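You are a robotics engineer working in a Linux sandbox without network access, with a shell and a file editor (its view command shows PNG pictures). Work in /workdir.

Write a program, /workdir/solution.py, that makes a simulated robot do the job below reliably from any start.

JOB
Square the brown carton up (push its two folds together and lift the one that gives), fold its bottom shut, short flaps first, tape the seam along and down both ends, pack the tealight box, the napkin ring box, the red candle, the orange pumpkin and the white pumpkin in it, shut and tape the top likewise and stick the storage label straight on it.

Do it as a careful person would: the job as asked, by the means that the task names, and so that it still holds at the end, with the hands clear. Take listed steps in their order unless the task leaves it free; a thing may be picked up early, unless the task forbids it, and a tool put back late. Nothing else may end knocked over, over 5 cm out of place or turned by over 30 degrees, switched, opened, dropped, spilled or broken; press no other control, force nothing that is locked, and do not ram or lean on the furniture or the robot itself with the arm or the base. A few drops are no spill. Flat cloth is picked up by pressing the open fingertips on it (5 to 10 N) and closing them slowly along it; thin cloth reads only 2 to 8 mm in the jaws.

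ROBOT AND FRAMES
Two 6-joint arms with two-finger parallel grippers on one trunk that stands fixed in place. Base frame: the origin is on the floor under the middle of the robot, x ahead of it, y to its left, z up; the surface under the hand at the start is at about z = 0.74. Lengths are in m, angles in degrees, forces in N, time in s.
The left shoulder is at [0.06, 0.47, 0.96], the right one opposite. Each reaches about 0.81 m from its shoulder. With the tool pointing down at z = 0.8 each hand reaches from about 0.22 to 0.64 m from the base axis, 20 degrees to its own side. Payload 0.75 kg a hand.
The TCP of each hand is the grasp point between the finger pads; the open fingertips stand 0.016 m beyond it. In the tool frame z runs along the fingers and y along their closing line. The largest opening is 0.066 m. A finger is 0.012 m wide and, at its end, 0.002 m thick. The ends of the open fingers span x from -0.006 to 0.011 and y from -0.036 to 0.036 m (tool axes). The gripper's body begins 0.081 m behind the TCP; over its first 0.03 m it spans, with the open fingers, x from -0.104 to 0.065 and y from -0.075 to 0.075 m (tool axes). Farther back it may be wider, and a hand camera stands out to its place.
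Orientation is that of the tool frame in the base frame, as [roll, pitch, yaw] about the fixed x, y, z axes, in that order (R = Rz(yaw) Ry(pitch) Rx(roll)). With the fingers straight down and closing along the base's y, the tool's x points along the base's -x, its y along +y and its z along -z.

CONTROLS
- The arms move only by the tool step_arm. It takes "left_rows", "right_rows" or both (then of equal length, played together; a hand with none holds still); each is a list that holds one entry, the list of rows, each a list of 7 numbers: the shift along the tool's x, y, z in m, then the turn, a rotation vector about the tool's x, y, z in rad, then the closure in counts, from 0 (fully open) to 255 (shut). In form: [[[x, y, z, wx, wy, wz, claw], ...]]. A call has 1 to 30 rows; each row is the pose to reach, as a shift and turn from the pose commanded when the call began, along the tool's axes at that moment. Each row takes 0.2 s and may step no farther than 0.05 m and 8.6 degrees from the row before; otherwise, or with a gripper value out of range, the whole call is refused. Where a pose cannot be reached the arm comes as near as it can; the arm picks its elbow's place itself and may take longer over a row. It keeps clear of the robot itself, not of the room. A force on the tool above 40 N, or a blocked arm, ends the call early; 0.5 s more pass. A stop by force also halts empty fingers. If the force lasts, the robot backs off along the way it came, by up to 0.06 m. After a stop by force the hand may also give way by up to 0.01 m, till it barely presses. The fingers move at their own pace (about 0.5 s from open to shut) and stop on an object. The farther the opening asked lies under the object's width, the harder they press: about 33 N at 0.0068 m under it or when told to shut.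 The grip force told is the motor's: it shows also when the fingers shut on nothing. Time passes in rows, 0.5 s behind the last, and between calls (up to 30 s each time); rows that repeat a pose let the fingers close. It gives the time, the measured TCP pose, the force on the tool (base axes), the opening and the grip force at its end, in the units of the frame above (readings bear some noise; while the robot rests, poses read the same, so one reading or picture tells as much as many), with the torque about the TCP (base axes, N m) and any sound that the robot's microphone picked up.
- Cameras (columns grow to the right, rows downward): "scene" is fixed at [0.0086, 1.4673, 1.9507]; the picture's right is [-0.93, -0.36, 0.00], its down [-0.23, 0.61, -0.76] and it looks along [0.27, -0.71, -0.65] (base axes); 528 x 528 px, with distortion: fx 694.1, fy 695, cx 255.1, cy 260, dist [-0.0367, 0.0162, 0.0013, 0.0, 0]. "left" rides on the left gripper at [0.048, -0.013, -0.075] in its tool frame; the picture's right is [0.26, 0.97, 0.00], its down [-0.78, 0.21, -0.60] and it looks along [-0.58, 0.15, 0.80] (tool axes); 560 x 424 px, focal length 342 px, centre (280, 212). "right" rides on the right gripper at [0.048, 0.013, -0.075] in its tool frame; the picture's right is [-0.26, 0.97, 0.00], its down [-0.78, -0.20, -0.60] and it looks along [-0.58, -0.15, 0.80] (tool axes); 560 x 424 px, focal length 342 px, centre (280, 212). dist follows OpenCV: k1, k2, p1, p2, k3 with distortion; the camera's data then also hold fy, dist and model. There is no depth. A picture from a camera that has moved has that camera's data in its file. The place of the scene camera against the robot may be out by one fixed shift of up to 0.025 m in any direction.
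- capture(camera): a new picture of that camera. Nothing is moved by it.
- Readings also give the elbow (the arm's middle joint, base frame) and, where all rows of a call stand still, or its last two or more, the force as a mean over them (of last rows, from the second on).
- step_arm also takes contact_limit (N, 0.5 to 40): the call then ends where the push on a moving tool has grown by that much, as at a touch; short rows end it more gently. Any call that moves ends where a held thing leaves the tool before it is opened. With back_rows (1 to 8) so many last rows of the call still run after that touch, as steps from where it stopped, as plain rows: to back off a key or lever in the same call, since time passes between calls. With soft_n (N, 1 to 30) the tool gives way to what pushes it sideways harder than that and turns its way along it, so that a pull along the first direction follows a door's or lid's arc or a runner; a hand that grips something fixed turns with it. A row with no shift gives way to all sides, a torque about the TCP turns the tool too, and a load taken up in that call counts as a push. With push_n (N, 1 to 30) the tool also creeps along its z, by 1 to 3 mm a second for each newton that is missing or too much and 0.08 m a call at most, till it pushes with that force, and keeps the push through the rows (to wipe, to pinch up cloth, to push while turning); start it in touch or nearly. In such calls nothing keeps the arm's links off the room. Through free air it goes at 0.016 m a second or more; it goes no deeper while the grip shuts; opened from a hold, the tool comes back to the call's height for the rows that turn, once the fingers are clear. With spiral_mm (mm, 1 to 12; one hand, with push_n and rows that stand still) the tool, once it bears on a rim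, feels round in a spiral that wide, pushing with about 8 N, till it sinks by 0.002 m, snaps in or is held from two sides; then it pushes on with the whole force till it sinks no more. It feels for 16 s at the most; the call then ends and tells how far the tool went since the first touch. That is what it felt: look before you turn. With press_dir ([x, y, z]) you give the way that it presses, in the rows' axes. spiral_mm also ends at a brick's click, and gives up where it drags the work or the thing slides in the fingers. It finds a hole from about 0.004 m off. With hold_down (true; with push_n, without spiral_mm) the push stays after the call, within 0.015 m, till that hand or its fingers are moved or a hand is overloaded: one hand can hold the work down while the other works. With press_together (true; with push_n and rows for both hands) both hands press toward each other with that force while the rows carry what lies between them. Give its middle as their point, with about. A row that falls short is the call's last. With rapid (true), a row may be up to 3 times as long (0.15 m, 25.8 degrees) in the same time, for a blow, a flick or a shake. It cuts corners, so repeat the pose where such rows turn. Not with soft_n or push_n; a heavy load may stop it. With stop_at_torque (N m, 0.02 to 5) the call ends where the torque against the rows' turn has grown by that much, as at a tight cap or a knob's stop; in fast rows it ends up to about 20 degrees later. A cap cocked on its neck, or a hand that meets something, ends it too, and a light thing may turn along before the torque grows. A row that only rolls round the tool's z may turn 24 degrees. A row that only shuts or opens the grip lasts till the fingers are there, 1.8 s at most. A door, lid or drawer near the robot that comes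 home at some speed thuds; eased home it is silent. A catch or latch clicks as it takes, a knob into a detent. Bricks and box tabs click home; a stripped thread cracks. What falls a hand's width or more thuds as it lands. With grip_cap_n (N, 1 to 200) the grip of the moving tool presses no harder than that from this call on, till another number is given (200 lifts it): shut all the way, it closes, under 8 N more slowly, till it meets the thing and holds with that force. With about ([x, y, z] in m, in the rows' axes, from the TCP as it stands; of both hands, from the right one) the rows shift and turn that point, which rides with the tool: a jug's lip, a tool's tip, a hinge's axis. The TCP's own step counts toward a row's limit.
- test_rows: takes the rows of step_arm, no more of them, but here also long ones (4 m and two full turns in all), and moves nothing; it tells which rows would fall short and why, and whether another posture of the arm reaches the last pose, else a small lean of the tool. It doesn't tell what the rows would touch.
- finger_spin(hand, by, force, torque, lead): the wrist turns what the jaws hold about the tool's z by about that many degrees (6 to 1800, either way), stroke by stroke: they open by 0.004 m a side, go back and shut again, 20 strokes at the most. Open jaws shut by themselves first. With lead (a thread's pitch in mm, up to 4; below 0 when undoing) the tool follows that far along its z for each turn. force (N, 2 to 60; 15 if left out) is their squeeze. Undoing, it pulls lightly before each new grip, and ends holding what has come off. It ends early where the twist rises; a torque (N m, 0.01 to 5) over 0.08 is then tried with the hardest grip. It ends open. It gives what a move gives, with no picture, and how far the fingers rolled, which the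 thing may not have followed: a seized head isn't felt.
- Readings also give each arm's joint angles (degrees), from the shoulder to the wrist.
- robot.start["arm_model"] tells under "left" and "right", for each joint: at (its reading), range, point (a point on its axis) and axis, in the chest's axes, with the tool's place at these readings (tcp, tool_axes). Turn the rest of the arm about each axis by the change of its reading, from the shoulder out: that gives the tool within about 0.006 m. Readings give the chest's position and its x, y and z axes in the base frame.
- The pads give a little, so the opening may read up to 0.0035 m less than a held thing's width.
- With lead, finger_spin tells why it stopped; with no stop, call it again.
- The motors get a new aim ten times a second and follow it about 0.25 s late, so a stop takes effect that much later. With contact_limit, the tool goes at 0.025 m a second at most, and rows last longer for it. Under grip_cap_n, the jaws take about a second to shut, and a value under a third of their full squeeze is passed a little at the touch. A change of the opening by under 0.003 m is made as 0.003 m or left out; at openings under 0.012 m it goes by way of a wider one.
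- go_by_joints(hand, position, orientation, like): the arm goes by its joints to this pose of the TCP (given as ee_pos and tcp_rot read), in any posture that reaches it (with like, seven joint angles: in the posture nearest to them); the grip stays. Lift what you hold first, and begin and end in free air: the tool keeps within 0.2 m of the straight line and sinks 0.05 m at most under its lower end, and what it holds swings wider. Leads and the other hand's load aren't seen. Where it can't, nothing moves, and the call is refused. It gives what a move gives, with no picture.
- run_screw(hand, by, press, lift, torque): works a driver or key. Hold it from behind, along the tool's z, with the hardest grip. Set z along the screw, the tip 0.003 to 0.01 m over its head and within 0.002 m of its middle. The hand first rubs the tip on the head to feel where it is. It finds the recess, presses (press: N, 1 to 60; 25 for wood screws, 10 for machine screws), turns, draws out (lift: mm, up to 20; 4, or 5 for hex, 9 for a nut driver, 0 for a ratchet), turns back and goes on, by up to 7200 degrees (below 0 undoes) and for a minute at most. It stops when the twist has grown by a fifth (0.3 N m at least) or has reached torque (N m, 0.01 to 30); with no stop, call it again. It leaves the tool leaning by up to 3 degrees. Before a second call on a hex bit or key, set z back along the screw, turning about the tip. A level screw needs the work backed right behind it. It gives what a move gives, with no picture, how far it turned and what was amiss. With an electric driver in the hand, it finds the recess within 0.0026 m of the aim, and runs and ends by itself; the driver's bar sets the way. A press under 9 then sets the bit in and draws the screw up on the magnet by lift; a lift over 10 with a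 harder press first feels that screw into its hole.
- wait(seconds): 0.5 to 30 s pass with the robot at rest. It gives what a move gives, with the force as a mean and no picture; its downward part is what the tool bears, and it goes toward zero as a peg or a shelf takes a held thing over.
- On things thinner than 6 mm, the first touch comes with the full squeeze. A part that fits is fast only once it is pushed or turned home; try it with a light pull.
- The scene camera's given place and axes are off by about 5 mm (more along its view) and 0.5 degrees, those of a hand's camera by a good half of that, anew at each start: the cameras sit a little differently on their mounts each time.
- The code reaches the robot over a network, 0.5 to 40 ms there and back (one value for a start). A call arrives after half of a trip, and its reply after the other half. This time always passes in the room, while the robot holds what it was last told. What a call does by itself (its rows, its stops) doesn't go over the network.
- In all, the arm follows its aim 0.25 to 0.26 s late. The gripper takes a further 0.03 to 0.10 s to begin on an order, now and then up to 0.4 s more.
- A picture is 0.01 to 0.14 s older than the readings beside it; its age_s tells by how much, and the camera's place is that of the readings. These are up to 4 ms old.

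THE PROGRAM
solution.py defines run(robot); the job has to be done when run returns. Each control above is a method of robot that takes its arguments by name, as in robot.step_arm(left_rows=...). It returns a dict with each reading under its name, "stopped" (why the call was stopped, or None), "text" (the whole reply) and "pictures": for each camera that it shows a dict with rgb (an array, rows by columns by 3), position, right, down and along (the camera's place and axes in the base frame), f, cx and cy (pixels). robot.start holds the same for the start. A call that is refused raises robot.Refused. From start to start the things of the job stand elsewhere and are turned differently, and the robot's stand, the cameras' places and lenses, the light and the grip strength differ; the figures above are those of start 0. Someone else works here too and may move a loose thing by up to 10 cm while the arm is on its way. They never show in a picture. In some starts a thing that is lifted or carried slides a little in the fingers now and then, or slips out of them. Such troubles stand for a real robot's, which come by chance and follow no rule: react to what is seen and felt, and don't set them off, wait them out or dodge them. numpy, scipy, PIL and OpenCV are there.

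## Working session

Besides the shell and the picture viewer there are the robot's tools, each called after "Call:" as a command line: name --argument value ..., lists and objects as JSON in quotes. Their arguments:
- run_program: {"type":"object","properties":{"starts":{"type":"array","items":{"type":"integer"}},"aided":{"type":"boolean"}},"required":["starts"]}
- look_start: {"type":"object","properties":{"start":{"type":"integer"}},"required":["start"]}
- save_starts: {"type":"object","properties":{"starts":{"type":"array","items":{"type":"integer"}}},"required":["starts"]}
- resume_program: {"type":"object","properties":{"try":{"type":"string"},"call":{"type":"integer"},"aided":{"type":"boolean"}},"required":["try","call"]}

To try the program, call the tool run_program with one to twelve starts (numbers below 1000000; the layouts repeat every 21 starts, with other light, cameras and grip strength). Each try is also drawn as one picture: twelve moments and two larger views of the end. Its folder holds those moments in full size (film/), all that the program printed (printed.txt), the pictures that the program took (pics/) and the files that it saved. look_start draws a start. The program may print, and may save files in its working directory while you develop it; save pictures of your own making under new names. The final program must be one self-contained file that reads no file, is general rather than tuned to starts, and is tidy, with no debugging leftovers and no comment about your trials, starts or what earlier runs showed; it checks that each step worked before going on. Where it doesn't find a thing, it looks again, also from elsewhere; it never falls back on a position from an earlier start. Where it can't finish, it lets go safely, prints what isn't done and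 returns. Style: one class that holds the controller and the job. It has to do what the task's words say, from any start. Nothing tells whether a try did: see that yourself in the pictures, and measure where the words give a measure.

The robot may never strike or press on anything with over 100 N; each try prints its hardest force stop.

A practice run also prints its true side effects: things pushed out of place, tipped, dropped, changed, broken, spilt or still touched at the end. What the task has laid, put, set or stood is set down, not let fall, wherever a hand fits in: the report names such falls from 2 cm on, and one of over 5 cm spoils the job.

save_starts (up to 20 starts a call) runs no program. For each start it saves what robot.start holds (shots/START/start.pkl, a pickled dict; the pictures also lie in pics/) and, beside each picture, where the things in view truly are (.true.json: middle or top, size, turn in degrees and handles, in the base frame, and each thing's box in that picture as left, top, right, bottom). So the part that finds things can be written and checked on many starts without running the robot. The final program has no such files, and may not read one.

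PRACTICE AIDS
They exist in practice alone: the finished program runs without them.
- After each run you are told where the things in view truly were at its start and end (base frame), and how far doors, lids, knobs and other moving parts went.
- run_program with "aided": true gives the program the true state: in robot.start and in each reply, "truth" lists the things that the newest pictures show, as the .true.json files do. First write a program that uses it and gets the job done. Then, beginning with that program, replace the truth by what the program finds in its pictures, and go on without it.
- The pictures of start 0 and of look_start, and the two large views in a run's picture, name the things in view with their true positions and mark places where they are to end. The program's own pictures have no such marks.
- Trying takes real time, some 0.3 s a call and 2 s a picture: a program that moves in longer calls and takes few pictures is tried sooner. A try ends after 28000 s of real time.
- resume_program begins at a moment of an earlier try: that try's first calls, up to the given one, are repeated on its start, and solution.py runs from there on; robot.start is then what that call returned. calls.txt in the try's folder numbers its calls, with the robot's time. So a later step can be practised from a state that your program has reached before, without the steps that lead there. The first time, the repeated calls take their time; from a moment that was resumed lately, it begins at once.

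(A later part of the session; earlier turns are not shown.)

```bash
cd /workdir; cat src/00_head.py src/10_ctrl.py
```

```text
"""Erect, tape, pack, close and label a carton with two arms."""
import itertools
import re
from types import SimpleNamespace

import cv2
import numpy as np
from scipy import ndimage
from scipy.spatial.transform import Rotation

HANDS = ("left", "right")
SIDE = {"left": -1.0, "right": 1.0}
OTHER = {"left": "right", "right": "left"}
TABLE = 0.74
X, Y, Z = np.eye(3)

# The arms: links, joint ranges and how their soft servos trail a command.
SHOULDER = {"left": np.array([0.06, 0.47, 0.96]), "right": np.array([0.06, -0.47, 0.96])}
UPPER_ARM = np.array([0.0595, 0.0, 0.3])
FOREARM = 0.3
WRIST_TO_TCP = 0.1997
TIP = 0.016
JOINT_RANGE = np.radians([[-175, 175], [-104, 70], [2, 178], [-175, 175], [-105, 126], [-175, 175]])
STIFFNESS = np.array([43.0, 265.0, 227.0, 78.0, 37.0, 10.4])
SAG_PER_NM = np.radians([0.0, 0.149, 0.156, 0.65, 0.3, 2.8])
FRICTION = np.radians([0.1, 0.116, 0.42, 0.12, 0.19, 0.2])
FRICTION_PER_NM = np.radians([0.0, 0.093, 0.0, 0.0, 0.0, 0.0])
SWEEP = np.array([1.0, 1.0, 1.0, 0.3, 0.3, 0.1])
MOST_LAG = 0.047
MOST_LIFT = 11.2
ROW_TIME = 0.2
OPEN, SHUT = 0, 255

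# The hand behind its fingers, as blocks in the tool frame: rail, two cameras and wrist.
HAND_BLOCKS = [((-0.02, -0.077, -0.095), (0.02, 0.077, -0.07)), ((0.02, -0.03, -0.1), (0.065, 0.03, -0.07)),
               ((-0.115, -0.03, -0.135), (-0.02, 0.03, -0.088)), ((-0.04, -0.04, -0.23), (0.04, 0.04, -0.095))]

# The carton: from its middle to the long and short walls and to their creases; its flaps and card.
HALF = (0.087, 0.122)
CREASE = (0.056, 0.052)
FLAP = 0.0855
CARD = 0.004
FLOOR = 0.008
TOP, END = CREASE[0] + CARD / 2, HALF[1] + CARD / 2

# The folds of the flat carton, from the middle of its lower long wall, and the spots of the hands that bear on them.
FOLD = {"left": 0.12, "right": -0.29}
FOLD_TIP = {"left": np.array([-0.005, 0.0, TIP]), "right": np.array([0.002, -0.012, TIP])}
FOLD_JAWS = {"left": 0.066, "right": 0.024}
FINGER_BACK = np.array([0.002, 0.018, TIP - 0.038])

# Where the carton best stands; for each kind of work, the hand that has to reach farthest, the places about the
# carton's foot to which it takes its wrist or load, how far from the shoulder these may be, and how much this matters.
WORK_PLACE = np.array([0.38, -0.02])
FAR_WRISTS = {"packing": ("left", [(0, 0.03, 0.3)], 0.572, 2.5), "folding": ("right", [(0.01, -0.35, 0.14)], 0.575, 1),
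              "taping": ("right", [(-0.2, 0.29, 0.3), (-0.05, -0.26, 0.2)], 0.545, 1)}

# A weak grip must hold the gun nearly level at the ends of the packed carton. The roll then hangs low beside the first
# end, where it has to clear the label, and the hand's rail beside the last, where it has to clear the trunk.
WEAK_GRIP, LOW_ROLL, LOW_RAIL = 26, (0, -0.29, 0.06), (-0.095, 0.33, 0.06)

# Shares of a model's edges that are found in the pictures when it fits well, and at the least.
GOOD_FIT, FAIR_FIT = 0.46, 0.41

# Joint angles (degrees) at which a hand rests, without and with the gun, and from which it looks over the table.
REST, GUN_REST = (10, -15, 105, 0, 90, 10), (42, -9, 106, 77, -30, -75)
SURVEY = [(20, 5, 95, 0, 95, 20), (0, 15, 100, 65, 75, 20), (25, 30, 50, 50, 70, 105), (45, 10, 65, 10, 85, 140),
          (45, 10, 90, -25, 115, -35), (30, 25, 60, -35, 100, -55), (50, 15, 80, -55, 55, -100),
          (35, -10, 120, -50, 75, -80), (35, -15, 105, 5, 105, -10)]

# The spots of its half of the table at which a hand looks for a lost thing.
SEARCH_SPOTS = (0.33, 0.12), (0.6, 0.1), (0.58, 0.4), (0.58, 0.65), (0.35, 0.65), (0.35, 0.4)

TRIES = 8


class Unfinished(Exception):
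    """A step of the job could not be done."""


def closure(width):
    """The gripper's counts for an opening."""
    return 255 * (1 - width / 0.066)


def unit(v):
    v = np.asarray(v, float)
    return v / np.linalg.norm(v, axis=-1, keepdims=True)


def turn(axis, degrees):
    """Rotation matrix about an axis."""
    return cv2.Rodrigues(np.asarray(axis, float) * np.radians(degrees))[0]


def pose(position=(0, 0, 0), rotation=None):
    out = np.eye(4)
    out[:3, 3] = position
    if rotation is not None:
        out[:3, :3] = rotation
    return out


def inverse(frame):
    return pose(-frame[:3, :3].T @ frame[:3, 3], frame[:3, :3].T)


def apply(frame, points):
    return np.asarray(points, float) @ frame[:3, :3].T + frame[:3, 3]


def rotvec(rotation):
    return Rotation.from_matrix(rotation).as_rotvec()


def blend(a, b, share):
    """The pose a share of the way from a to b."""
    swing = cv2.Rodrigues(rotvec(a[:3, :3].T @ b[:3, :3]) * share)[0]
    return pose(a[:3, 3] + share * (b[:3, 3] - a[:3, 3]), a[:3, :3] @ swing)


def gap(a, b):
    """Distance (m) and angle (degrees) between two poses."""
    return (np.linalg.norm(a[:3, 3] - b[:3, 3]),
            np.degrees(np.linalg.norm(rotvec(a[:3, :3].T @ b[:3, :3]))))


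def aim(along, jaws):
    """Tool rotation with the fingers along one direction and closing as nearly as can be along another."""
    z = unit(along)
    x = unit(np.cross(jaws, z))
    return np.column_stack([x, np.cross(z, x), z])


def at_tip(point, rotation, tip=TIP * Z):
    """Tool pose that puts the middle between the fingertips, or another spot of the tool, at a point."""
    return pose(np.asarray(point, float) - rotation @ tip, rotation)


def arm_chain(hand, q):
    """Points and axes of the six joints, and the tool's pose."""
    s, deg = SIDE[hand], np.degrees(q)
    r1 = turn(Z, s * deg[0])
    r2 = r1 @ turn(Y, deg[1])
    r3 = r2 @ turn(Y, deg[2])
    r4 = r3 @ turn(Z, s * deg[3])
    r5 = r4 @ turn(Y, deg[4])
    shoulder = SHOULDER[hand]
    elbow = shoulder + r2 @ UPPER_ARM
    wrist = elbow + FOREARM * r3[:, 2]
    points = np.array([shoulder, shoulder, elbow, wrist, wrist, wrist])
    axes = np.array([s * Z, r1[:, 1], r1[:, 1], s * r3[:, 2], r4[:, 1], s * r5[:, 2]])
    return points, axes, pose(wrist + WRIST_TO_TCP * r5[:, 2], r5 @ turn(Z, s * deg[5]))


def arm_postures(hand, tool):
    """The two sets of joint angles that give a tool pose, and how far inside its reach the wrist is."""
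    s = SIDE[hand]
    w = tool[:3, 3] - WRIST_TO_TCP * tool[:3, 2] - SHOULDER[hand]
    upper, crook = np.linalg.norm(UPPER_ARM), np.arctan2(UPPER_ARM[0], UPPER_ARM[2])
    bend = np.arccos(np.clip((w @ w - upper ** 2 - FOREARM ** 2) / (2 * upper * FOREARM), -1, 1))
    q1 = np.arctan2(w[1], w[0])
    q2 = (np.arctan2(np.hypot(w[0], w[1]), w[2]) - crook
          - np.arctan2(FOREARM * np.sin(bend), upper + FOREARM * np.cos(bend)))
    q3 = bend + crook
    rest = (turn(Z, np.degrees(q1)) @ turn(Y, np.degrees(q2 + q3))).T @ tool[:3, :3]
    postures = []
    for flip in (1, -1):
        q4 = np.arctan2(flip * rest[1, 2], flip * rest[0, 2])
        q5 = flip * np.arccos(np.clip(rest[2, 2], -1, 1))
        roll = (turn(Z, np.degrees(q4)) @ turn(Y, np.degrees(q5))).T @ rest
        postures.append(np.array([s * q1, q2, q3, s * q4, q5, s * np.arctan2(roll[1, 0], roll[0, 0])]))
    return postures, upper + FOREARM - np.linalg.norm(w)


def nearest_posture(hand, tool, near):
    postures, spare = arm_postures(hand, tool)
    return min(postures, key=lambda q: np.abs(q - near).sum()), spare


def in_range(q, margin=0.0):
    return bool((q > JOINT_RANGE[:, 0] + margin).all() and (q < JOINT_RANGE[:, 1] - margin).all())


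def stages(route, pace):
    """Postures in even steps along a route of postures, without its first."""
    steps = []
    for start, end in zip(route, route[1:]):
        change = np.abs(end - start)
        count = max(change.sum() / 0.33, change @ [0.6, 0.6, 0.4, 0.15, 0.2, 0.0] / 0.08) / pace
        steps += list(np.linspace(start, end, int(count) + 2)[1:])
    return steps


def levers(hand, q, point):
    """How a point of the tool moves with each joint."""
    points, axes, tool = arm_chain(hand, q)
    return np.cross(axes, apply(tool, point) - points)


def weight_torques(hand, q, load=None):
    """Torque of the links' weight, and of a load (mass, place in the tool frame), at each joint."""
    points, axes, tool = arm_chain(hand, q)
    masses = [(0.79, points[1] + 0.69 * (points[2] - points[1]), 2),
              (0.73, points[2] + 0.625 * (points[3] - points[2]), 3),
              (0.75, apply(tool, [-0.008, 0.0, -0.105]), 6)]
    if load is not None:
        masses.append((load[0], apply(tool, load[1]), 6))
    torques = np.zeros(6)
    for mass, place, joints in masses:
        lever = place - points[:joints]
        torques[:joints] += 9.81 * mass * (axes[:joints, 1] * lever[:, 0] - axes[:joints, 0] * lever[:, 1])
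    return torques


def camera_mount(hand):
    """Nominal pose of a hand's camera in its tool frame."""
    s = SIDE[hand]
    return pose([0.048, 0.0136 * s, -0.0748], aim([-0.5768, -0.1525 * s, 0.8025], [-0.7757, -0.2057 * s, -0.5966]))


def small_motion(shift, swing):
    return pose(shift, cv2.Rodrigues(np.asarray(swing, float))[0])


def robust_step(misses, x, width):
    """One step of a fit of values x, each expected within about one of zero, that discounts misses beyond a width."""
    miss = misses(x)
    slope = np.column_stack([(misses(x + 1e-3 * e) - miss) / 1e-3 for e in np.eye(len(x))])
    weight = 0.5 / (1 + (miss / width) ** 2) ** 2 / width ** 2
    return x - np.linalg.solve(slope.T @ (slope * weight[:, None]) + np.eye(len(x)), slope.T @ (weight * miss) + x)


def project(view, points):
    """Pixels at which points show in a view, and their depths."""
    local = apply(inverse(view.frame), points)
    depth = local[..., 2]
    flat = local[..., :2] / np.maximum(depth, 1e-3)[..., None]
    return flat * view.f + view.centre, depth


def sight(view, pixels):
    """Unit rays through pixels, in the camera's axes."""
    flat = (np.asarray(pixels, float) - view.centre) / view.f
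    return unit(np.concatenate([flat, np.ones_like(flat[..., :1])], axis=-1))


def block_points(low, high, step=0.008):
    """Points all over the faces of an upright block."""
    grid = np.stack(np.meshgrid(*[np.linspace(a, b, int(np.ceil((b - a) / step)) + 1) for a, b in zip(low, high)]), -1)
    grid = grid.reshape(-1, 3)
    return grid[(np.isclose(grid, low) | np.isclose(grid, high)).any(1)]


def block(frame, low, high):
    """A solid: the frame at its middle and its half sizes."""
    low, high = np.asarray(low, float), np.asarray(high, float)
    return frame @ pose((low + high) / 2), (high - low) / 2


def clearance(points, solids, enough=0.05):
    """Least distance from points to solids, up to what is enough; below zero where a point lies inside one.

    A solid with only two half sizes is an upright cylinder.
    """
    least = enough
    low, high = points.min(0), points.max(0)
    for frame, half in solids:
        if np.linalg.norm(np.clip(frame[:3, 3], low, high) - frame[:3, 3]) > np.linalg.norm(half) + max(least, 0):
            continue
        local = (points - frame[:3, 3]) @ frame[:3, :3]
        if len(half) == 2:
            local = np.column_stack([np.hypot(local[:, 0], local[:, 1]), local[:, 2]])
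        beyond = np.abs(local) - half
        beyond = beyond[(beyond < least).all(1)]
        if len(beyond):
            least = min(least, (np.linalg.norm(np.maximum(beyond, 0), axis=1) + np.minimum(beyond.max(1), 0)).min())
    return least


def finger_points(width):
    """Points on the two tapering fingers, in the tool frame."""
    back, across, outer, side = np.reshape(np.meshgrid(np.arange(0, 0.088, 0.007), (-1, 0, 1), (0, 1), (-1, 1)), (4, -1))
    wide, thick = np.interp(back, [0, 0.056], [0.006, 0.027]), np.interp(back, [0, 0.056], [0.003, 0.025])
    return np.column_stack([0.002 + across * wide, side * (width / 2 + outer * thick), TIP - back])


HAND_POINTS = np.vstack([block_points(low, high, 0.016) for low, high in HAND_BLOCKS])


def carton_at(frame, skew=0.0, upper=(0, 0, 0, 0), lower=(0, 0, 0, 0)):
    """A state of the carton: y runs along its seam, z toward its upper flaps, and sides count from +x round z."""
    return SimpleNamespace(frame=frame, skew=skew, upper=np.array(upper, float), lower=np.array(lower, float))


def altered(record, **changes):
    return SimpleNamespace(**{**vars(record), **changes})


def lying_carton(floor, opening):
    """The carton lying on a long wall, whose middle is floor, and opened by so many degrees."""
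    middle = CARD * Z + turn(X, 90 - opening) @ Z * (HALF[0] - CARD / 2)
    return carton_at(floor @ pose(middle, turn(Y, -90)), opening - 90)


def wall_frame(carton, side):
    """Frame in the middle of a wall, with x out of it."""
    inner = turn(Z, 90 * side + carton.skew * (1 - side % 2)) @ X * (HALF[side % 2] - CARD / 2)
    return carton.frame @ pose(inner, turn(Z, 90 * side + carton.skew * (side % 2))) @ pose(X * CARD / 2)


def flap_frame(carton, side, angle, end=1):
    """Frame on a flap's crease, with z along the flap and x out of its outer face."""
    return wall_frame(carton, side) @ pose(rotation=turn(X, 90 - 90 * end)) @ pose(CREASE[side % 2] * Z, turn(Y, -angle))


def carton_solids(carton):
    """The four walls, four upper and four lower flaps."""
    sizes = [np.array([CARD / 2, HALF[1 - side % 2] - CARD / 2, CREASE[side % 2]]) for side in range(4)]
    solids = [(wall_frame(carton, side), size) for side, size in enumerate(sizes)]
    for end, angles in ((1, carton.upper), (-1, carton.lower)):
        solids += [(flap_frame(carton, side, angle, end) @ pose(Z * FLAP / 2), np.array([CARD / 2, sizes[side][1] - 0.002, FLAP / 2]))
                   for side, angle in enumerate(angles)]
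    return solids


def hidden(eye, points, solids):
    """Which points are hidden from an eye by solids."""
    out = np.zeros(len(points), bool)
    for frame, half in solids:
        start, way = apply(inverse(frame), eye), (points - eye) @ frame[:3, :3] + 1e-12
        shares = np.sort([(half - 0.0003 - start) / way, (0.0003 - half - start) / way], axis=0)
        out |= np.maximum(shares[0].max(1), 0) < np.minimum(shares[1].min(1), 1)
    return out


def along_lines(vertices, lines, step):
    """Spots at even steps along lines between vertices: the line of each, and its share of the way."""
    counts = np.round(np.linalg.norm(vertices[lines[:, 0]] - vertices[lines[:, 1]], axis=1) / step).astype(int)
    return np.repeat(lines, counts, axis=0), np.concatenate([(np.arange(count) + 0.5) / count for count in counts])[:, None]


def corners(low, high):
    return np.array(list(itertools.product(*zip(low, high))))


def lathe(profile, middle=(0, 0)):
    """Points on a round body, given by radii and heights."""
    return np.array([(middle[0] + radius * np.cos(a), middle[1] + radius * np.sin(a), height)
                     for radius, height in profile for a in np.arange(24) * np.pi / 12])


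FOOTPRINT = block_points([-0.09, -0.125, 0.03], [0.09, 0.125, 0.03], 0.02)
BLOCK_EDGES = np.array([(k, k | bit) for k in range(8) for bit in (1, 2, 4) if not k & bit])

# Colours against the table's, in logs: red over green, blue over green, and green from darkest to lightest.
< truncated lines 357-433 >
...SHAPES[name]:
        middle, half = block(frame, points.min(0), points.max(0))
        solids.append((middle, half if len(points) == 8 else half[1:]))
    if name == GUN:
        solids[1] = block(frame, [0.17, -0.03, -0.028], [0.225, 0.02, 0.025])
        solids.append((frame @ pose([0.236, -0.026, 0]), np.array([0.021, 0.028])))
    return solids


def surface(solids):
    """Points round solids."""
    return np.vstack([apply(frame, block_points(-half, half, 0.025) if len(half) == 3 else lathe([half, half * [1, -1]]))
                      for frame, half in solids])


class CartonPacker:
    """Drives the two arms through the job."""

    def __init__(self, robot):
        self.robot = robot
        self.dice = np.random.default_rng(0)
        self.things = {}
        self.berth = 0.0
        self.fixtures = [(pose(shoulder - 0.06 * Z), np.array([0.09, 0.11])) for shoulder in SHOULDER.values()]
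        self.heard = ""
        self.carton = None
        self.guesses = []
        self.packed = {}
        self.packer = "left"
        self.gun_place = None
        self.gun_out = False
        self.weak_grip = False
        self.taped = False
        self.passes = 0
        self.feeder = None
        self.label_aside = None
        self.bare = np.ones(len(TAPE_SPOTS), bool)
        self.troubles = 0
        self.table_edge = 0.2
        self.arms = {}
        for hand in HANDS:
            q = np.radians(np.delete(robot.start[f"{hand}_joint angles"], 2))
            self.arms[hand] = SimpleNamespace(
                read=q, goal=q, asked=q, sent=None, pinned=True, lean=np.zeros(6), trim=np.zeros(6), claw=OPEN, load=None,
                push=np.zeros(3), point=TIP * Z, holds=None, grip=None, wood=None,
                offsets=np.zeros(6), base=np.eye(4), mount=camera_mount(hand), width=0.066, force=np.zeros(3))
        self.note(robot.start)

    # ---------------------------------------------------------------- the controller

    def note(self, reply):
        """Take over the readings of a reply."""
        self.reply = reply
        self.heard += " ".join(line for line in reply["text"].splitlines() if line.startswith("heard"))
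        for hand, arm in self.arms.items():
            rotation = Rotation.from_euler("xyz", reply[f"{hand}_tcp_rot"], degrees=True).as_matrix()
            told = np.radians(np.delete(reply[f"{hand}_joint angles"], 2))
            fine = nearest_posture(hand, pose(reply[f"{hand}_ee_pos"], rotation), told)[0]
            arm.read = fine if np.abs(fine - told).max() < 0.004 else told
            arm.width = reply[f"{hand}_width"]
            arm.force = np.array(reply[f"{hand}_force"])
        return reply

    def tool_at(self, hand, q):
        """True pose of the tool at these joint readings."""
        arm = self.arms[hand]
        return arm.base @ arm_chain(hand, q + arm.offsets)[2]

    def tool(self, hand):
        return self.tool_at(hand, self.arms[hand].read)

    def goal(self, hand):
        return self.tool_at(hand, self.arms[hand].goal)

    def postures(self, hand, tool, margin=0.03):
        """Joint readings at which the tool truly has a pose."""
        arm = self.arms[hand]
        postures, spare = arm_postures(hand, inverse(arm.base) @ tool)
        return [q - arm.offsets for q in postures if spare > margin / 5 and in_range(q - arm.offsets, margin)]

    def posture(self, hand, tool, near, margin=0.01):
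        """Joint readings, close to given ones, at which the tool has a pose.

        The tool may lean a little aside: where the wrist is nearly straight, so that the forearm need not spin round,
        and where the shoulder cannot raise the arm.
        """
        arm = self.arms[hand]
        wanted, last = inverse(arm.base) @ tool, near + arm.offsets
        q, spare = nearest_posture(hand, wanted, last)
        free = np.ones(6)
        play = np.arcsin(min(1, np.interp(abs(q[4]), [0.2, 0.42], [0.15, 0]) / (abs(q[4]) + 1e-6)))
        if play:
            q, free[3] = q + np.clip((last - q)[3], -play, play) * np.array([0, 0, 0, 1, 0, -1]), 0
        if q[1] < last[1] and self.stalls(hand, near):
            q[1], free[1] = last[1], 0
        for _ in range(0 if free.all() else 5):
            _, axes, now = arm_chain(hand, q)
            miss = np.r_[apply(wanted, arm.point) - apply(now, arm.point), 0.01 * rotvec(wanted[:3, :3] @ now[:3, :3].T)]
            q += np.linalg.lstsq(np.hstack([levers(hand, q, arm.point), 0.01 * axes]).T * free, miss, rcond=None)[0]
        if spare < margin / 5 or not in_range(q - arm.offsets, margin):
            raise Unfinished(f"the {hand} hand cannot reach {np.round(tool[:3, 3], 3)}")
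        return q - arm.offsets

    def stalls(self, hand, q):
        """Whether an arm and its load are stretched too far out for the shoulder to raise them."""
        return self.arms[hand].load is not None and weight_torques(hand, q, self.arms[hand].load)[1] > MOST_LIFT

    def command(self, hand, q):
        """The pose to ask for so that the soft joints, with their sag and friction, arrive at q."""
        arm = self.arms[hand]
        arm.lean = np.clip(arm.lean + (q - arm.goal) / np.radians(0.08), -1, 1)
        arm.goal = q
        torques = weight_torques(hand, q, arm.load)
        lead = (FRICTION + FRICTION_PER_NM * np.abs(torques)) * arm.lean - SAG_PER_NM * torques
        strain = levers(hand, q, arm.point) @ arm.push / STIFFNESS
        lead += strain / max(1, np.linalg.norm(strain @ levers(hand, q, TIP * Z)) / MOST_LAG)
        arm.asked = q + lead + arm.trim
        return arm_chain(hand, arm.asked)[2]

    def jump(self, hand, q):
        """Go to a posture by an absolute command, which also pins down what the robot was last told.

        Close to the robot's body that is refused: the arm then stays where it is, and its command is only estimated.
        """
        arm = self.arms[hand]
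        arm.sent, arm.pinned = self.command(hand, q), True
        try:
            self.note(self.robot.go_by_joints(
                hand=hand, position=arm.sent[:3, 3].tolist(), like=np.degrees(np.insert(q, 2, 0)).tolist(),
                orientation=Rotation.from_matrix(arm.sent[:3, :3]).as_euler("xyz", degrees=True).tolist()))
        except self.robot.Refused:
            arm.goal = arm.read
            arm.sent, arm.pinned = self.command(hand, arm.read), False

    def play(self, tracks, pushes=None, jolts=2, **options):
        """Run joint tracks (hand -> postures, one a row) together.

        pushes gives the forces that hands are to exert by the last row, and from then on.
        jolts is how often the move is taken up again after a stop by force at a hand that pushes on purpose.
        """
        count = max(len(track) for track in tracks.values())
        ramps = {hand: np.linspace(arm.push, (pushes or {}).get(hand, arm.push), count + 1)[1:] for hand, arm in self.arms.items()}
        steps = {hand: np.pad(tracks.get(hand, [arm.goal]), ((0, count), (0, 0)), "edge")[:count] for hand, arm in self.arms.items()}
        for first in range(0, count, 30):
            rows = {f"{hand}_rows": [self.rows(hand, steps[hand][first:first + 30], ramps[hand][first:])] for hand in tracks}
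            reply = self.note(self.robot.step_arm(**rows, rapid=True, **options))
            short = re.findall(r"(left|right) hand out of reach", reply["text"])
            self.berth += 0.01 * ("meet the robot's body" in reply["text"])
            if reply["stopped"] or any(np.abs(self.arms[hand].read - self.arms[hand].goal).max() > 0.6 for hand in short):
                self.relax()
                jolt = re.search(r"row (\d+) \((left|right) hand\): the force", reply["stopped"] or "")
                if not (jolts and jolt and ramps[jolt[2]].any()):
                    raise Unfinished(f"a move fell short: {reply['stopped'] or 'out of reach'}")
                row = first + int(jolt[1]) - 1
                self.play({hand: np.linspace(arm.goal, steps[hand][row], 5) for hand, arm in self.arms.items()},
                          {hand: ramps[hand][row] * (0.8 if hand == jolt[2] else 1) for hand in HANDS}, jolts - 1)
                return self.play({hand: steps[hand][row:] for hand in tracks}, pushes, jolts - 1, **options)
            for hand in short:
                self.jump(hand, self.arms[hand].goal)

    def rows(self, hand, track, pushes):
        """The rows that lead a hand along a track while it exerts these forces."""
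        arm, rows = self.arms[hand], []
        origin = inverse(arm.sent)
        for q, arm.push in zip(track, pushes):
            arm.sent = self.command(hand, q)
            step = origin @ arm.sent
            rows.append([*step[:3, 3].tolist(), *rotvec(step[:3, :3]).tolist(), arm.claw])
        return rows

    def relax(self):
        """Let both hands stay where they are, without pushing."""
        for hand, arm in self.arms.items():
            arm.goal, arm.lean, arm.push = arm.read, np.zeros(6), np.zeros(3)
            self.jump(hand, arm.read)

    def track(self, starts, paths, speed, spin, margin=0.01):
        """Joint tracks that lead the tools from postures along straight lines through poses, in step with each other."""
        last = {hand: self.tool_at(hand, q) for hand, q in starts.items()}
        tracks = {hand: [q] for hand, q in starts.items()}
        for k in range(max(len(path) for path in paths.values())):
            ends = {hand: path[min(k, len(path) - 1)] for hand, path in paths.items()}
            time = max(np.max(np.divide(gap(last[hand], end), (speed, spin))) for hand, end in ends.items())
            done, shares = 0, list(np.linspace(1, 0, int(time / ROW_TIME - 1e-6) + 1, endpoint=False))
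            while shares:
                row = {hand: self.posture(hand, blend(last[hand], end, shares[-1]), tracks[hand][-1], margin)
                       for hand, end in ends.items()}
                if all(np.abs(q - tracks[hand][-1]).max() < 0.28 for hand, q in row.items()):
                    done = shares.pop()
                    for hand, q in row.items():
                        tracks[hand].append(q)
                elif shares[-1] - done > 1e-4:
                    shares.append((shares[-1] + done) / 2)
                else:
                    raise Unfinished("a wrist cannot follow its way")
            last = ends
        return {hand: track[1:] for hand, track in tracks.items()}

    def move(self, speed=0.15, spin=50, exact=False, pushes=None, **paths):
        """Move hands through true tool poses, as in move(left=pose, right=[pose, pose])."""
        paths = {hand: [path] if isinstance(path, np.ndarray) else list(path) for hand, path in paths.items()}
        self.play(self.track({hand: self.arms[hand].goal for hand in paths}, paths, speed, spin), pushes)
        if exact:
            self.settle(*paths)

    def swing(self, **routes):
        """Move hands through free air by turning their joints evenly from posture to posture."""
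        tracks = {}
        for hand, route in routes.items():
            arm = self.arms[hand]
            arm.trim, arm.push = np.zeros(6), np.zeros(3)
            tracks[hand] = stages([arm.goal, *route], 0.5 if arm.holds else 1.0)
        self.play(tracks)

    def settle(self, *hands, tolerance=0.0015):
        """In free air, trim the command till the tools are where they are meant to be."""
        for _ in range(3):
            off = [hand for hand in hands
                   if gap(self.tool(hand), self.goal(hand))[0] > tolerance and not self.stalls(hand, self.arms[hand].goal)]
            if not off:
                return
            for hand in off:
                arm = self.arms[hand]
                error = arm.goal - arm.read
                arm.trim = arm.trim + np.clip(error, -0.03, 0.03) * np.where(error * arm.lean > 0, 0.9, 0.3)
                arm.lean = np.clip(arm.lean + error / np.radians(0.15), -1, 1)
            self.play({hand: [self.arms[hand].goal] for hand in off})

    def claw(self, rows=3, cap=None, **closures):
        """Set grippers, as in claw(left=SHUT)."""
        for hand, closure in closures.items():
            self.arms[hand].claw = float(closure)
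        options = {} if cap is None else {"grip_cap_n": cap}
        self.play({hand: [self.arms[hand].goal] * rows for hand in closures}, **options)

    def press(self, rows=3, **forces):
        """Change the forces that hands exert where they are, as in press(left=-5 * Z)."""
        self.play({hand: [self.arms[hand].goal] * rows for hand in forces}, forces)

    def feel(self, way, most, *hands):
        """Move hands along a way in small steps, till each is held back by what it touches; tell whether they all are."""
        def strain(hand):
            return np.array([(self.goal(hand) - self.tool(hand))[:3, 3] @ way, -self.arms[hand].force @ way])

        limits = {hand: strain(hand) + (0.01, 15) for hand in hands}
        for _ in range(int(most / 0.002)):
            before = {hand: strain(hand) for hand in hands}
            self.move(**{hand: self.shifted(hand, 0.002 * way) for hand in hands})
            hands = [hand for hand in hands if (strain(hand) < limits[hand]).all()]
            limits.update({hand: strain(hand) + (0.0055, 12) for hand in hands if strain(hand)[0] < before[hand][0] + 0.0008})
            if not hands:
                break
        return not hands

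    def felt(self, hand):
        """Force on a hand's working point, from how far its joints are pushed off their command."""
        arm = self.arms[hand]
        torques = weight_torques(hand, arm.read, arm.load)
        doubt = FRICTION + FRICTION_PER_NM * np.abs(torques)
        off = (arm.read - arm.asked - SAG_PER_NM * torques) / doubt
        give = levers(hand, arm.read, arm.point) / (STIFFNESS * doubt)[:, None]
        return np.linalg.solve(give.T @ give + np.eye(3) / 15 ** 2, give.T @ off)

    def arm_solids(self, hand, q=None):
        """Blocks round an arm, its hand and what it holds."""
        arm = self.arms[hand]
        joints, _, tool = arm_chain(hand, (arm.read if q is None else q) + arm.offsets)
        links = [block(pose(a, aim(b - a, np.cross(Z, joints[3] - joints[0]))), [-0.035, -0.035, -0.03], [0.035, 0.035, 0.32])
                 for a, b in (joints[1:3], joints[2:4])]
        fingers = [block(tool, [0.002 - wide, -arm.width / 2 - wide, TIP - far], [0.002 + wide, arm.width / 2 + wide, TIP - near])
                   for near, far, wide in ((0, 0.02, 0.01), (0.02, 0.04, 0.018), (0.04, 0.086, 0.026))]
        return links + fingers + [block(tool, *ends) for ends in HAND_BLOCKS] + (
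            thing_solids(arm.holds, tool @ arm.grip) if arm.holds else [])

    def shifted(self, hand, shift):
        return pose(shift) @ self.goal(hand)

    def pause(self, seconds):
        self.note(self.robot.wait(seconds=seconds))

    def tip(self, hand):
        """Where a hand's working point is."""
        return apply(self.tool(hand), self.arms[hand].point)
```

```bash
cd /workdir; cat src/15_plan.py src/70_label.py src/90_job.py
```

```text
    # ---------------------------------------------------------------- planning moves

    def room(self, *without):
        """Solids of the furniture, the loose things and the carton (filled, unless a hand is in it), but for those named."""
        solids = [] if "table" in without else [block(np.eye(4), [0, -1, 0], [1.2, 1, TABLE])]
        solids += [block(np.eye(4), [-0.3, -0.6, 0], [0.17 + self.berth, 0.6, 0.835 + self.berth]), *self.fixtures]
        for name, frame in self.things.items():
            if name not in without:
                solids += thing_solids(name, frame)
        if "carton" in without or not self.carton:
            return solids
        if not (self.lies() or self.inside(self.goal("left")) or self.inside(self.goal("right"))):
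            solids.append((self.carton.frame, np.array([*HALF, CREASE[1]]) - 0.005))
        return solids + carton_solids(self.carton) + self.contents()

    def contents(self):
        """Solids of the items in the carton."""
        return [solid for name, frame in self.packed.items() for solid in thing_solids(name, self.carton.frame @ frame)]

    def margin(self, hand, q, solids, width=0.066):
        """How far an arm, its hand and what it holds keep from solids in a posture."""
        arm = self.arms[hand]
        joints, tool = arm_chain(hand, q + arm.offsets)[0], self.tool_at(hand, q)
        points = [apply(tool, HAND_POINTS), apply(tool, finger_points(width))]
        if arm.holds:
            points.append(surface(thing_solids(arm.holds, tool @ arm.grip)))
        upper_arm = pose((joints[1] + joints[2]) / 2, aim(joints[2] - joints[1], X + Y)), np.array([0.05, 0.15])
        return min(clearance(np.vstack(points), [*solids, upper_arm]), clearance(np.linspace(joints[2], joints[3], 12), solids, 0.095) - 0.045)

    def route(self, hand, target):
        """Postures by way of which an arm gets to a target posture clear of everything, and without holding the gun flat.

        Ways are grown at random from both ends till two of them can be joined.
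        """
        armed = self.arms[hand].holds == GUN
        ends = np.array([self.arms[hand].goal, target])
        behind = block(pose([0.69, 0.1, TABLE], turn(Y, 38)), [0, -0.45, 0.12], [0.2, 0.45, 0.45])
        groups = [self.room(), self.arm_solids(OTHER[hand]), [behind]]
        margins = np.array([[self.margin(hand, q, solids) for q in ends] for solids in groups])
        steepest = max(0.4, *[abs(self.tool_at(hand, q)[2, 2]) for q in ends]) + 0.03 if armed else 1

        def is_clear(q):
            gain = 0.04 * 0.99 ** tried * np.linalg.norm((ends - q) * SWEEP, axis=1)
            return abs(self.tool_at(hand, q)[2, 2]) <= steepest and all(
                self.margin(hand, q, solids) > min(0.03, *(near + gain)) - 0.004 for solids, near in zip(groups, margins))

        def is_open(start, end):
            return all(map(is_clear, self.dice.permutation(stages([start, end], 0.4))))

        def step_from(q):
            if self.dice.uniform() < 0.3:
                up, back = self.dice.uniform(0, 0.16), self.dice.uniform(0, 0.07) * self.dice.integers(2)
                return nearest_posture(hand, pose(up * Z) @ arm_chain(hand, q)[2] @ pose(-back * Z), q)[0]
            high = ends[self.dice.integers(2, size=6), range(6)]
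            high[:3] = high[0] * self.dice.uniform(0.3, 1), *np.radians([-25, 115 if armed else 80])
            if armed:
                high[3:5] = np.copysign((1.5, 0.38), high[3:5])
            return q + min(1, self.dice.uniform(0, min(1.5, 0.2 + tried / 20))) * (self.dice.normal(high, min(0.4, tried / 300)) - q)

        ways = [[ends[0]]], [[ends[1]]]
        for tried in range(1200):
            own, others = ways[tried % 2], ways[1 - tried % 2]
            way = own[int(len(own) * self.dice.uniform() ** 2)]
            if tried:
                way = [*way, step_from(way[-1])]
                if not (in_range(way[-1], 0.01) and way[-1][2] > 0.25 and is_open(*way[-2:])):
                    continue
                own.append(way)
            for other in sorted(others, key=lambda other: np.linalg.norm((other[-1] - way[-1]) * SWEEP))[:3]:
                if is_open(way[-1], other[-1]):
                    route = other + way[::-1] if tried % 2 else way + other[::-1]
                    if tried > 100: self.say("route", hand, tried, len(route), margins.ravel())
                    return self.straighten(hand, route, is_open)[1:]
        raise Unfinished(f"the {hand} arm finds no free way")

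    def straighten(self, hand, route, is_open):
        """Cut a route's corners; what the hand holds is to go a short way, low and over the table."""
        arm = self.arms[hand]

        def effort(way):
            places = np.array([apply(self.tool_at(hand, q), arm.point / 2) for q in (way[0], *stages(way, 1))])
            risks = 1 + 4 * (places[1:, 2] - TABLE) + 40 * np.maximum(self.table_edge + 0.12 - places[1:, 0], 0)
            return np.linalg.norm(np.diff(places, axis=0), axis=1) @ risks + 0.03 * np.abs(np.diff(way, axis=0)).sum()

        for _ in range(6 if arm.holds else 1):
            for k in range(len(route) - 2, 0, -1):
                if is_open(route[k - 1], route[k + 1]):
                    del route[k]
                    continue
                for _ in range(25 if arm.holds else 0):
                    toward = route[k - 1] + self.dice.uniform(size=6) * (route[k + 1] - route[k - 1]) - route[k]
                    way = [route[k - 1], self.dice.normal(route[k] + self.dice.uniform(size=6) ** 3 * toward, 0.08), route[k + 1]]
                    if in_range(way[1], 0.01) and effort(way) < effort(route[k - 1:k + 2]) and is_open(*way[:2]) and is_open(*way[1:]):
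                        route[k] = way[1]
        return route

    def travel(self, hand, q):
        """Bring an arm to a posture, setting out anew if its wrist sticks on the way."""
        for last in (False, False, True):
            try:
                self.swing(**{hand: self.route(hand, q)})
                break
            except Unfinished as trouble:
                if last or "out of reach" not in str(trouble):
                    raise
        if not self.arms[hand].pinned:
            self.jump(hand, q)

    def follow(self, hand, q, path):
        """Postures along a path of poses, beginning with q at the first; None if the arm cannot follow."""
        try:
            return self.track({hand: q}, {hand: path}, 0.15, 50, 0.03)[hand]
        except Unfinished:
            return None

    def best(self, hand, path_of, options, solids, width=0.066, enough=0.015, onward=False):
        """The option whose path a hand can follow with most room, the earlier ones being preferred.

        Gives the option, the posture to begin in and the room; None if there is no path to follow.
        With onward, the hand is to go straight to the path from where it is.
        """
        best, top = None, -np.inf
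        for rank, option in enumerate(options):
            liking = -0.005 * rank / len(options)
            if top > enough + liking - 1e-4:
                break
            path = path_of(*option)
            if not all(self.postures(hand, tool) for tool in path):
                continue
            for q in (self.follow(hand, self.arms[hand].goal, path[:1]) or [])[-1:] if onward else self.postures(hand, path[0]):
                chain = self.follow(hand, q, path)
                if chain:
                    room = min(self.margin(hand, step, solids, width) for step in chain)
                    straight = max(0, 0.3 - min(abs(step[4]) for step in chain))
                    merit = min(room, enough) + liking - straight / 40 - 1e-6 * np.abs(q - self.arms[hand].goal).sum()
                    if merit > top:
                        best, top = SimpleNamespace(option=option, path=path, posture=q, room=room), merit
        return best

    def can(self, *choices):
        """Whether there is room for the best of some choices."""
        found = self.best(*choices)
        return found is not None and found.room > -0.004

    def plan(self, hand, path_of, options=((),), solids=(), width=0.066, onward=False):
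        """Like best, where the job cannot go on without a path."""
        found = self.best(hand, path_of, options, solids, width, onward=onward)
        if found is None or found.room < -0.012:
            raise Unfinished(f"the {hand} hand has no {'room' if found else 'reach'} for its {path_of.__name__}")
        self.say("plan", hand, path_of.__name__, [o for o in found.option if np.ndim(o) < 2], round(found.room * 1e3), *(np.degrees([self.arms[hand].goal, found.posture]).round().astype(int) if getattr(self, "verbose", 0) else ()))
        return found

    def begin(self, hand, path_of, options=((),), solids=(), width=0.066):
        """Plan a path and bring the hand to its beginning."""
        found = self.plan(hand, path_of, options, solids, width)
        self.travel(hand, found.posture)
        return found

    def rest(self, *hands):
        for hand in hands:
            self.travel(hand, np.radians(GUN_REST if self.arms[hand].holds == GUN else REST))

    def facing(self, hand, target, bearing, slope, distance):
        """A free posture in which a hand's camera faces a target, from about a bearing beside the way to its shoulder; or None."""
        arm = self.arms[hand]
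        home = unit((SHOULDER[hand] - target) * [1, 1, 0])
        solids = self.room() + self.arm_solids(OTHER[hand])
        choices = []
        for aside, lower, farther, roll in itertools.product((0, -20, 20, -40, 40), (0, -12, 12, 24), (0, 0.06, 0.12), range(0, 360, 45)):
            way = turn(Z, bearing + aside) @ turn(np.cross(home, Z), slope - lower) @ home
            tool = pose(target + (distance + farther) * way, aim(-way, home) @ turn(Z, roll)) @ inverse(arm.mount)
            choices += [(np.abs(q - arm.goal).sum() + abs(aside) / 8 + abs(lower) / 6 + 30 * farther + 20 * (lower > 12 or farther > 0.1), q)
                        for q in self.postures(hand, tool, 0.1)]
        return next((q for _, q in sorted(choices, key=lambda choice: choice[0]) if self.margin(hand, q, solids) > 0.035), None)

    def aim_camera(self, hand, target, *where):
        posture = self.facing(hand, target, *where)
        if posture is None:
            raise Unfinished(f"the {hand} camera cannot be brought to face {np.round(target, 2)}")
        self.travel(hand, posture)

    def view_of(self, hand, target, *where):
        """A picture of a target, past fingers that are open unless they hold something."""
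        self.aim_camera(hand, target, *where)
        if self.arms[hand].claw != OPEN and not self.arms[hand].holds:
            self.claw(**{hand: OPEN})
        self.pause(0.5)
        return self.look(hand)

    # ---------------------------------------------------------------- the label

    @staticmethod
    def label_grip(yaw):
        """The label's frame in the hand that has pinched its end."""
        return inverse(at_tip([-0.043, 0, 0], turn(Y, -DROOP) @ turn(Z, yaw) @ aim(X, Z)))

    def fetch_label(self):
        """Pinch the label's free end and peel it off its feeder."""
        arm = self.arms["right"]

        def peel(yaw, pitch):
            rotation = turn(Y, pitch) @ turn(Z, yaw) @ aim(X, Z)
            return [self.things[LABEL] @ at_tip([x, 0, z], rotation)
                    for x, z in ((-0.1, 0.03), (-0.07, 0), (-0.044, -0.003), (-0.045, 0.004), (-0.055, 0.015), (-0.1, 0.13))]

        arm.claw, arm.point = OPEN, TIP * Z
        yaws = [yaw for yaw in (0, -12, 12, -22, 22, -30, 30) if self.can(*self.ways_to_lay(self.label_grip(yaw + 5)))]
        options = list(itertools.product(yaws, (35, 40, 45, 50, 56)))
        plan = self.come_to("right", LABEL, lambda: self.begin("right", peel, options, self.room(LABEL), 0.022))
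        self.feeder = self.things[LABEL]
        self.claw(right=closure(0.022))
        for tool in plan.path[1:3]:
            self.move(0.04, exact=True, right=tool)
        self.claw(4, 200, right=SHUT)
        self.say("nip", arm.width)
        self.move(0.02, right=plan.path[3])
        self.grasp("right", LABEL, 200)
        arm.grip = self.label_grip(plan.option[0])
        self.move(0.04, right=plan.path[4:])

    def see_label(self, expected, slope, spread):
        """The label's frame, if the left camera finds its outline and its white face near an expected one."""
        views = []
        for bearing in (0, 25):
            views.append(self.view_of("left", expected[:3, 3], bearing, slope, 0.25))
            frame, quality = self.fit_thing(LABEL, views, expected, spread)
            white = self.top_view(views, frame, (0.055, 0.036), 0.002, lambda view: self.tint(view, "white"))[0].mean()
            self.report_label(f"white {white:.2f}", quality, frame, views)
            if quality + white > 1:
                return frame
        return None

    def label_place(self, aside):
        """Frame of the label on the top, along the seam and so far beside it."""
        return self.carton.frame @ pose([-aside, 0, TOP], turn(Z, 90))

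    def ready_to_dab(self, aside):
        """Bring the left hand beside the label's place; gives a function that presses so far along from the label's middle."""
        def bear(x, lean):
            return [self.label_place(aside) @ at_tip([x, 0, z], turn(Y, lean) @ aim(-Z, -Y)) for z in (0.035, 0.014, 0.004)]

        def sweep(lean):
            return [bear(x, lean)[0] for x in (0.09, -0.047)]

        def dab(x):
            self.move(0.06, pushes={"left": 0 * Z}, left=[self.shifted("left", 0.01 * Z), bear(x, lean)[1]])
            self.move(0.03, pushes={"left": -8 * Z}, left=[bear(x, lean)[2]] * 3)

        self.arms["left"].claw, self.arms["left"].point = closure(0.045), TIP * Z
        lean, = self.begin("left", sweep, [(35,), (43,), (51,)]).option
        self.check_carton("left")
        return dab

    def ways_to_lay(self, grip):
        """The choices for laying the label, held with a grip, on one half of the top."""
        def lay(aside):
            return [self.label_place(aside) @ at_tip([x, 0, z], turn(Y, pitch + DROOP), -0.043 * X) @ inverse(grip) for x, z, pitch in (
                (-0.028, 0.11, 20), (-0.028, 0.07, 20), (-0.031, 0.05, 25), (-0.036, 0.025, 38), (-0.038, 0.012, 47),
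                (-0.08, 0.012, 47), (-0.095, 0.06, 56))]

        return "right", lay, [(-0.044,), (0.044,)], self.room("carton")

    def lay_label(self):
        """Lay the label on the top and hold it down while the fingers leave it."""
        if self.label_aside is not None:
            return
        arm = self.arms["right"]
        self.see_carton(("left", "left"), skew=0, flaps=0)
        if not arm.holds:
            self.arrange("folding")
            self.fetch_label()
        self.begin(*self.ways_to_lay(arm.grip))
        frame = self.see_label(self.tool("right") @ arm.grip, 55, (0.003, 0.006, 0, 0, 0, 0.12))
        if frame is None:
            arm.holds, self.things[LABEL] = None, self.feeder
            raise Unfinished("the label is not in the hand")
        arm.grip = inverse(self.tool("right")) @ frame
        plan = self.plan(*self.ways_to_lay(arm.grip), onward=True)
        path, dab = plan.path, self.ready_to_dab(*plan.option)
        self.move(0.05, exact=True, right=path[:2])
        self.move(0.03, 20, right=path[2:5])
        self.report_label("laid")
        dab(0.017)
        self.release("right", 0.017)
        self.things[LABEL], self.label_aside = self.label_place(*plan.option), plan.option[0]
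        self.move(0.03, right=path[5:])
        self.report_label("left")
        self.move(0.06, pushes={"left": 0 * Z}, left=self.shifted("left", 0.03 * Z))

    def smooth_label(self):
        """Press the label on all over, and see that it lies straight."""
        self.rest("right")
        if self.troubles:
            self.see_carton(("left", "left"), skew=0, flaps=0)
        dab, wanted = self.ready_to_dab(self.label_aside), self.label_place(self.label_aside)
        for x in (0.047, 0.03, 0, -0.03, -0.047):
            dab(x)
        self.move(0.06, pushes={"left": 0 * Z}, left=self.shifted("left", 0.03 * Z))
        frame = self.see_label(wanted, 70, (0.008, 0.008, 0.001, 0, 0, 0.1))
        if frame is None or gap(frame, wanted)[1] > 8:
            raise Unfinished("the label is not straight on the top")

    # ---------------------------------------------------------------- the job

    def take_stock(self, views=None):
        """Calibrate the arms and find everything on the table."""
        views = views or self.survey()
        self.balance_colours(views)
        self.table_edge = self.find_table_edge(views)
        carton, quality = self.fit_carton(views, lying_carton(self.spot_flat_carton(views), 2), 0.004, 1, 0, 0)
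        self.report_carton(carton, quality, [])
        self.carton, self.things = carton, {}
        for name in [name for name in (GUN, LABEL, *ITEMS) if not self.recognise(name, views)]:
            self.locate("left" if name in ITEMS else "right", name)
        self.fixtures.append(block(self.things[LABEL], [-0.034, -0.061, -0.075], [0.086, 0.061, 0]))

    def seal(self):
        """Tape the seam, put the gun back and check the tape; once that is on, a gun beyond reach does not hold the job up."""
        if self.troubles:
            self.see_seam()
        if self.gun_out and not self.arms["right"].holds and not (self.taped and self.troubles > 3):
            self.tidy_gun()
        if not self.taped:
            self.tape_seam()
        if self.arms["right"].holds:
            self.return_gun()
        self.check_tape()

    def back_off(self, hand):
        """Draw a hand away from whatever it is close to."""
        arm = self.arms[hand]
        solids = self.room() + self.arm_solids(OTHER[hand])
        for _ in range(3):
            if self.margin(hand, arm.goal, solids, arm.width) > 0.02:
                return
            ways = [-self.goal(hand)[:3, 2], *[unit(way) for way in itertools.product((0, -1, 1), (0, -1, 1), (1, 0)) if any(way)]]
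            chains = [self.follow(hand, arm.goal, [self.shifted(hand, far * way) for far in np.linspace(0.008, 0.048, 6)]) for way in ways]
            self.play({hand: max(filter(None, chains), default=[arm.goal],
                                 key=lambda chain: sum(self.margin(hand, q, solids, arm.width) for q in chain))})

    def recover(self):
        """After a trouble: stop pushing, note what has left the hands, and bring them to rest."""
        self.relax()
        self.pause(3)
        for hand, arm in self.arms.items():
            if arm.holds and arm.width < HELD_WIDTH.get(arm.holds, ITEM_WIDTH)[0]:
                self.release(hand)
            elif not arm.holds and arm.claw == SHUT:
                self.claw(3, 200, **{hand: closure(np.clip(arm.width + 0.02, 0.03, 0.066))})
        for hand in HANDS:
            self.back_off(hand)
        self.rest("left")
        self.draw_in_gun()
        self.rest("right")

    def attempt(self, step, *details):
        """Do a step, beginning it anew after a trouble; tell whether it got done."""
        self.berth = 0.0
        for self.troubles in range(TRIES):
            try:
                if self.troubles:
                    self.recover()
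                step(*details)
                return True
            except (Unfinished, self.robot.Refused) as trouble:
                self.complain(trouble)
        return False

    def complain(self, trouble):
        print(f"Trouble: {trouble}.")

    def let_go(self):
        """Set down what the hands still hold, and bring them to rest."""
        self.recover()
        if self.arms["right"].holds == GUN:
            self.return_gun()
        for hand, arm in self.arms.items():
            if arm.holds:
                self.set_down(hand)
        self.rest(*HANDS)

    def work(self):
        def shut(end):
            return [(f"fold the {end}'s short flaps", self.fold_short_flaps), (f"fold the {end}'s long flaps", self.fold_long_flaps),
                    (f"tape the {end}", self.seal)]

        steps = [("find the things", self.take_stock), ("clear the way", self.clear_way), ("square the carton up", self.square_up),
                 ("stand it bottom up", self.stand_up), *shut("bottom"), ("lay it down", self.lay_down), ("set it upright", self.set_upright),
                 *[(f"pack the {name}", self.pack, name) for name in ITEMS], *shut("top"), ("lay the label on", self.lay_label),
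                 ("press the label on", self.smooth_label), ("bring the hands clear", self.rest, *HANDS)]
        while steps and self.attempt(*steps[0][1:]):
            steps.pop(0)
        if steps:
            self.attempt(self.let_go)
        undone = [step[0] for step in steps] + ["put the tape gun back"] * self.gun_out
        print(f"Not done: {'; '.join(undone)}." if undone else "The carton is packed, taped and labelled.")


def run(robot):
    CartonPacker(robot).work()
```

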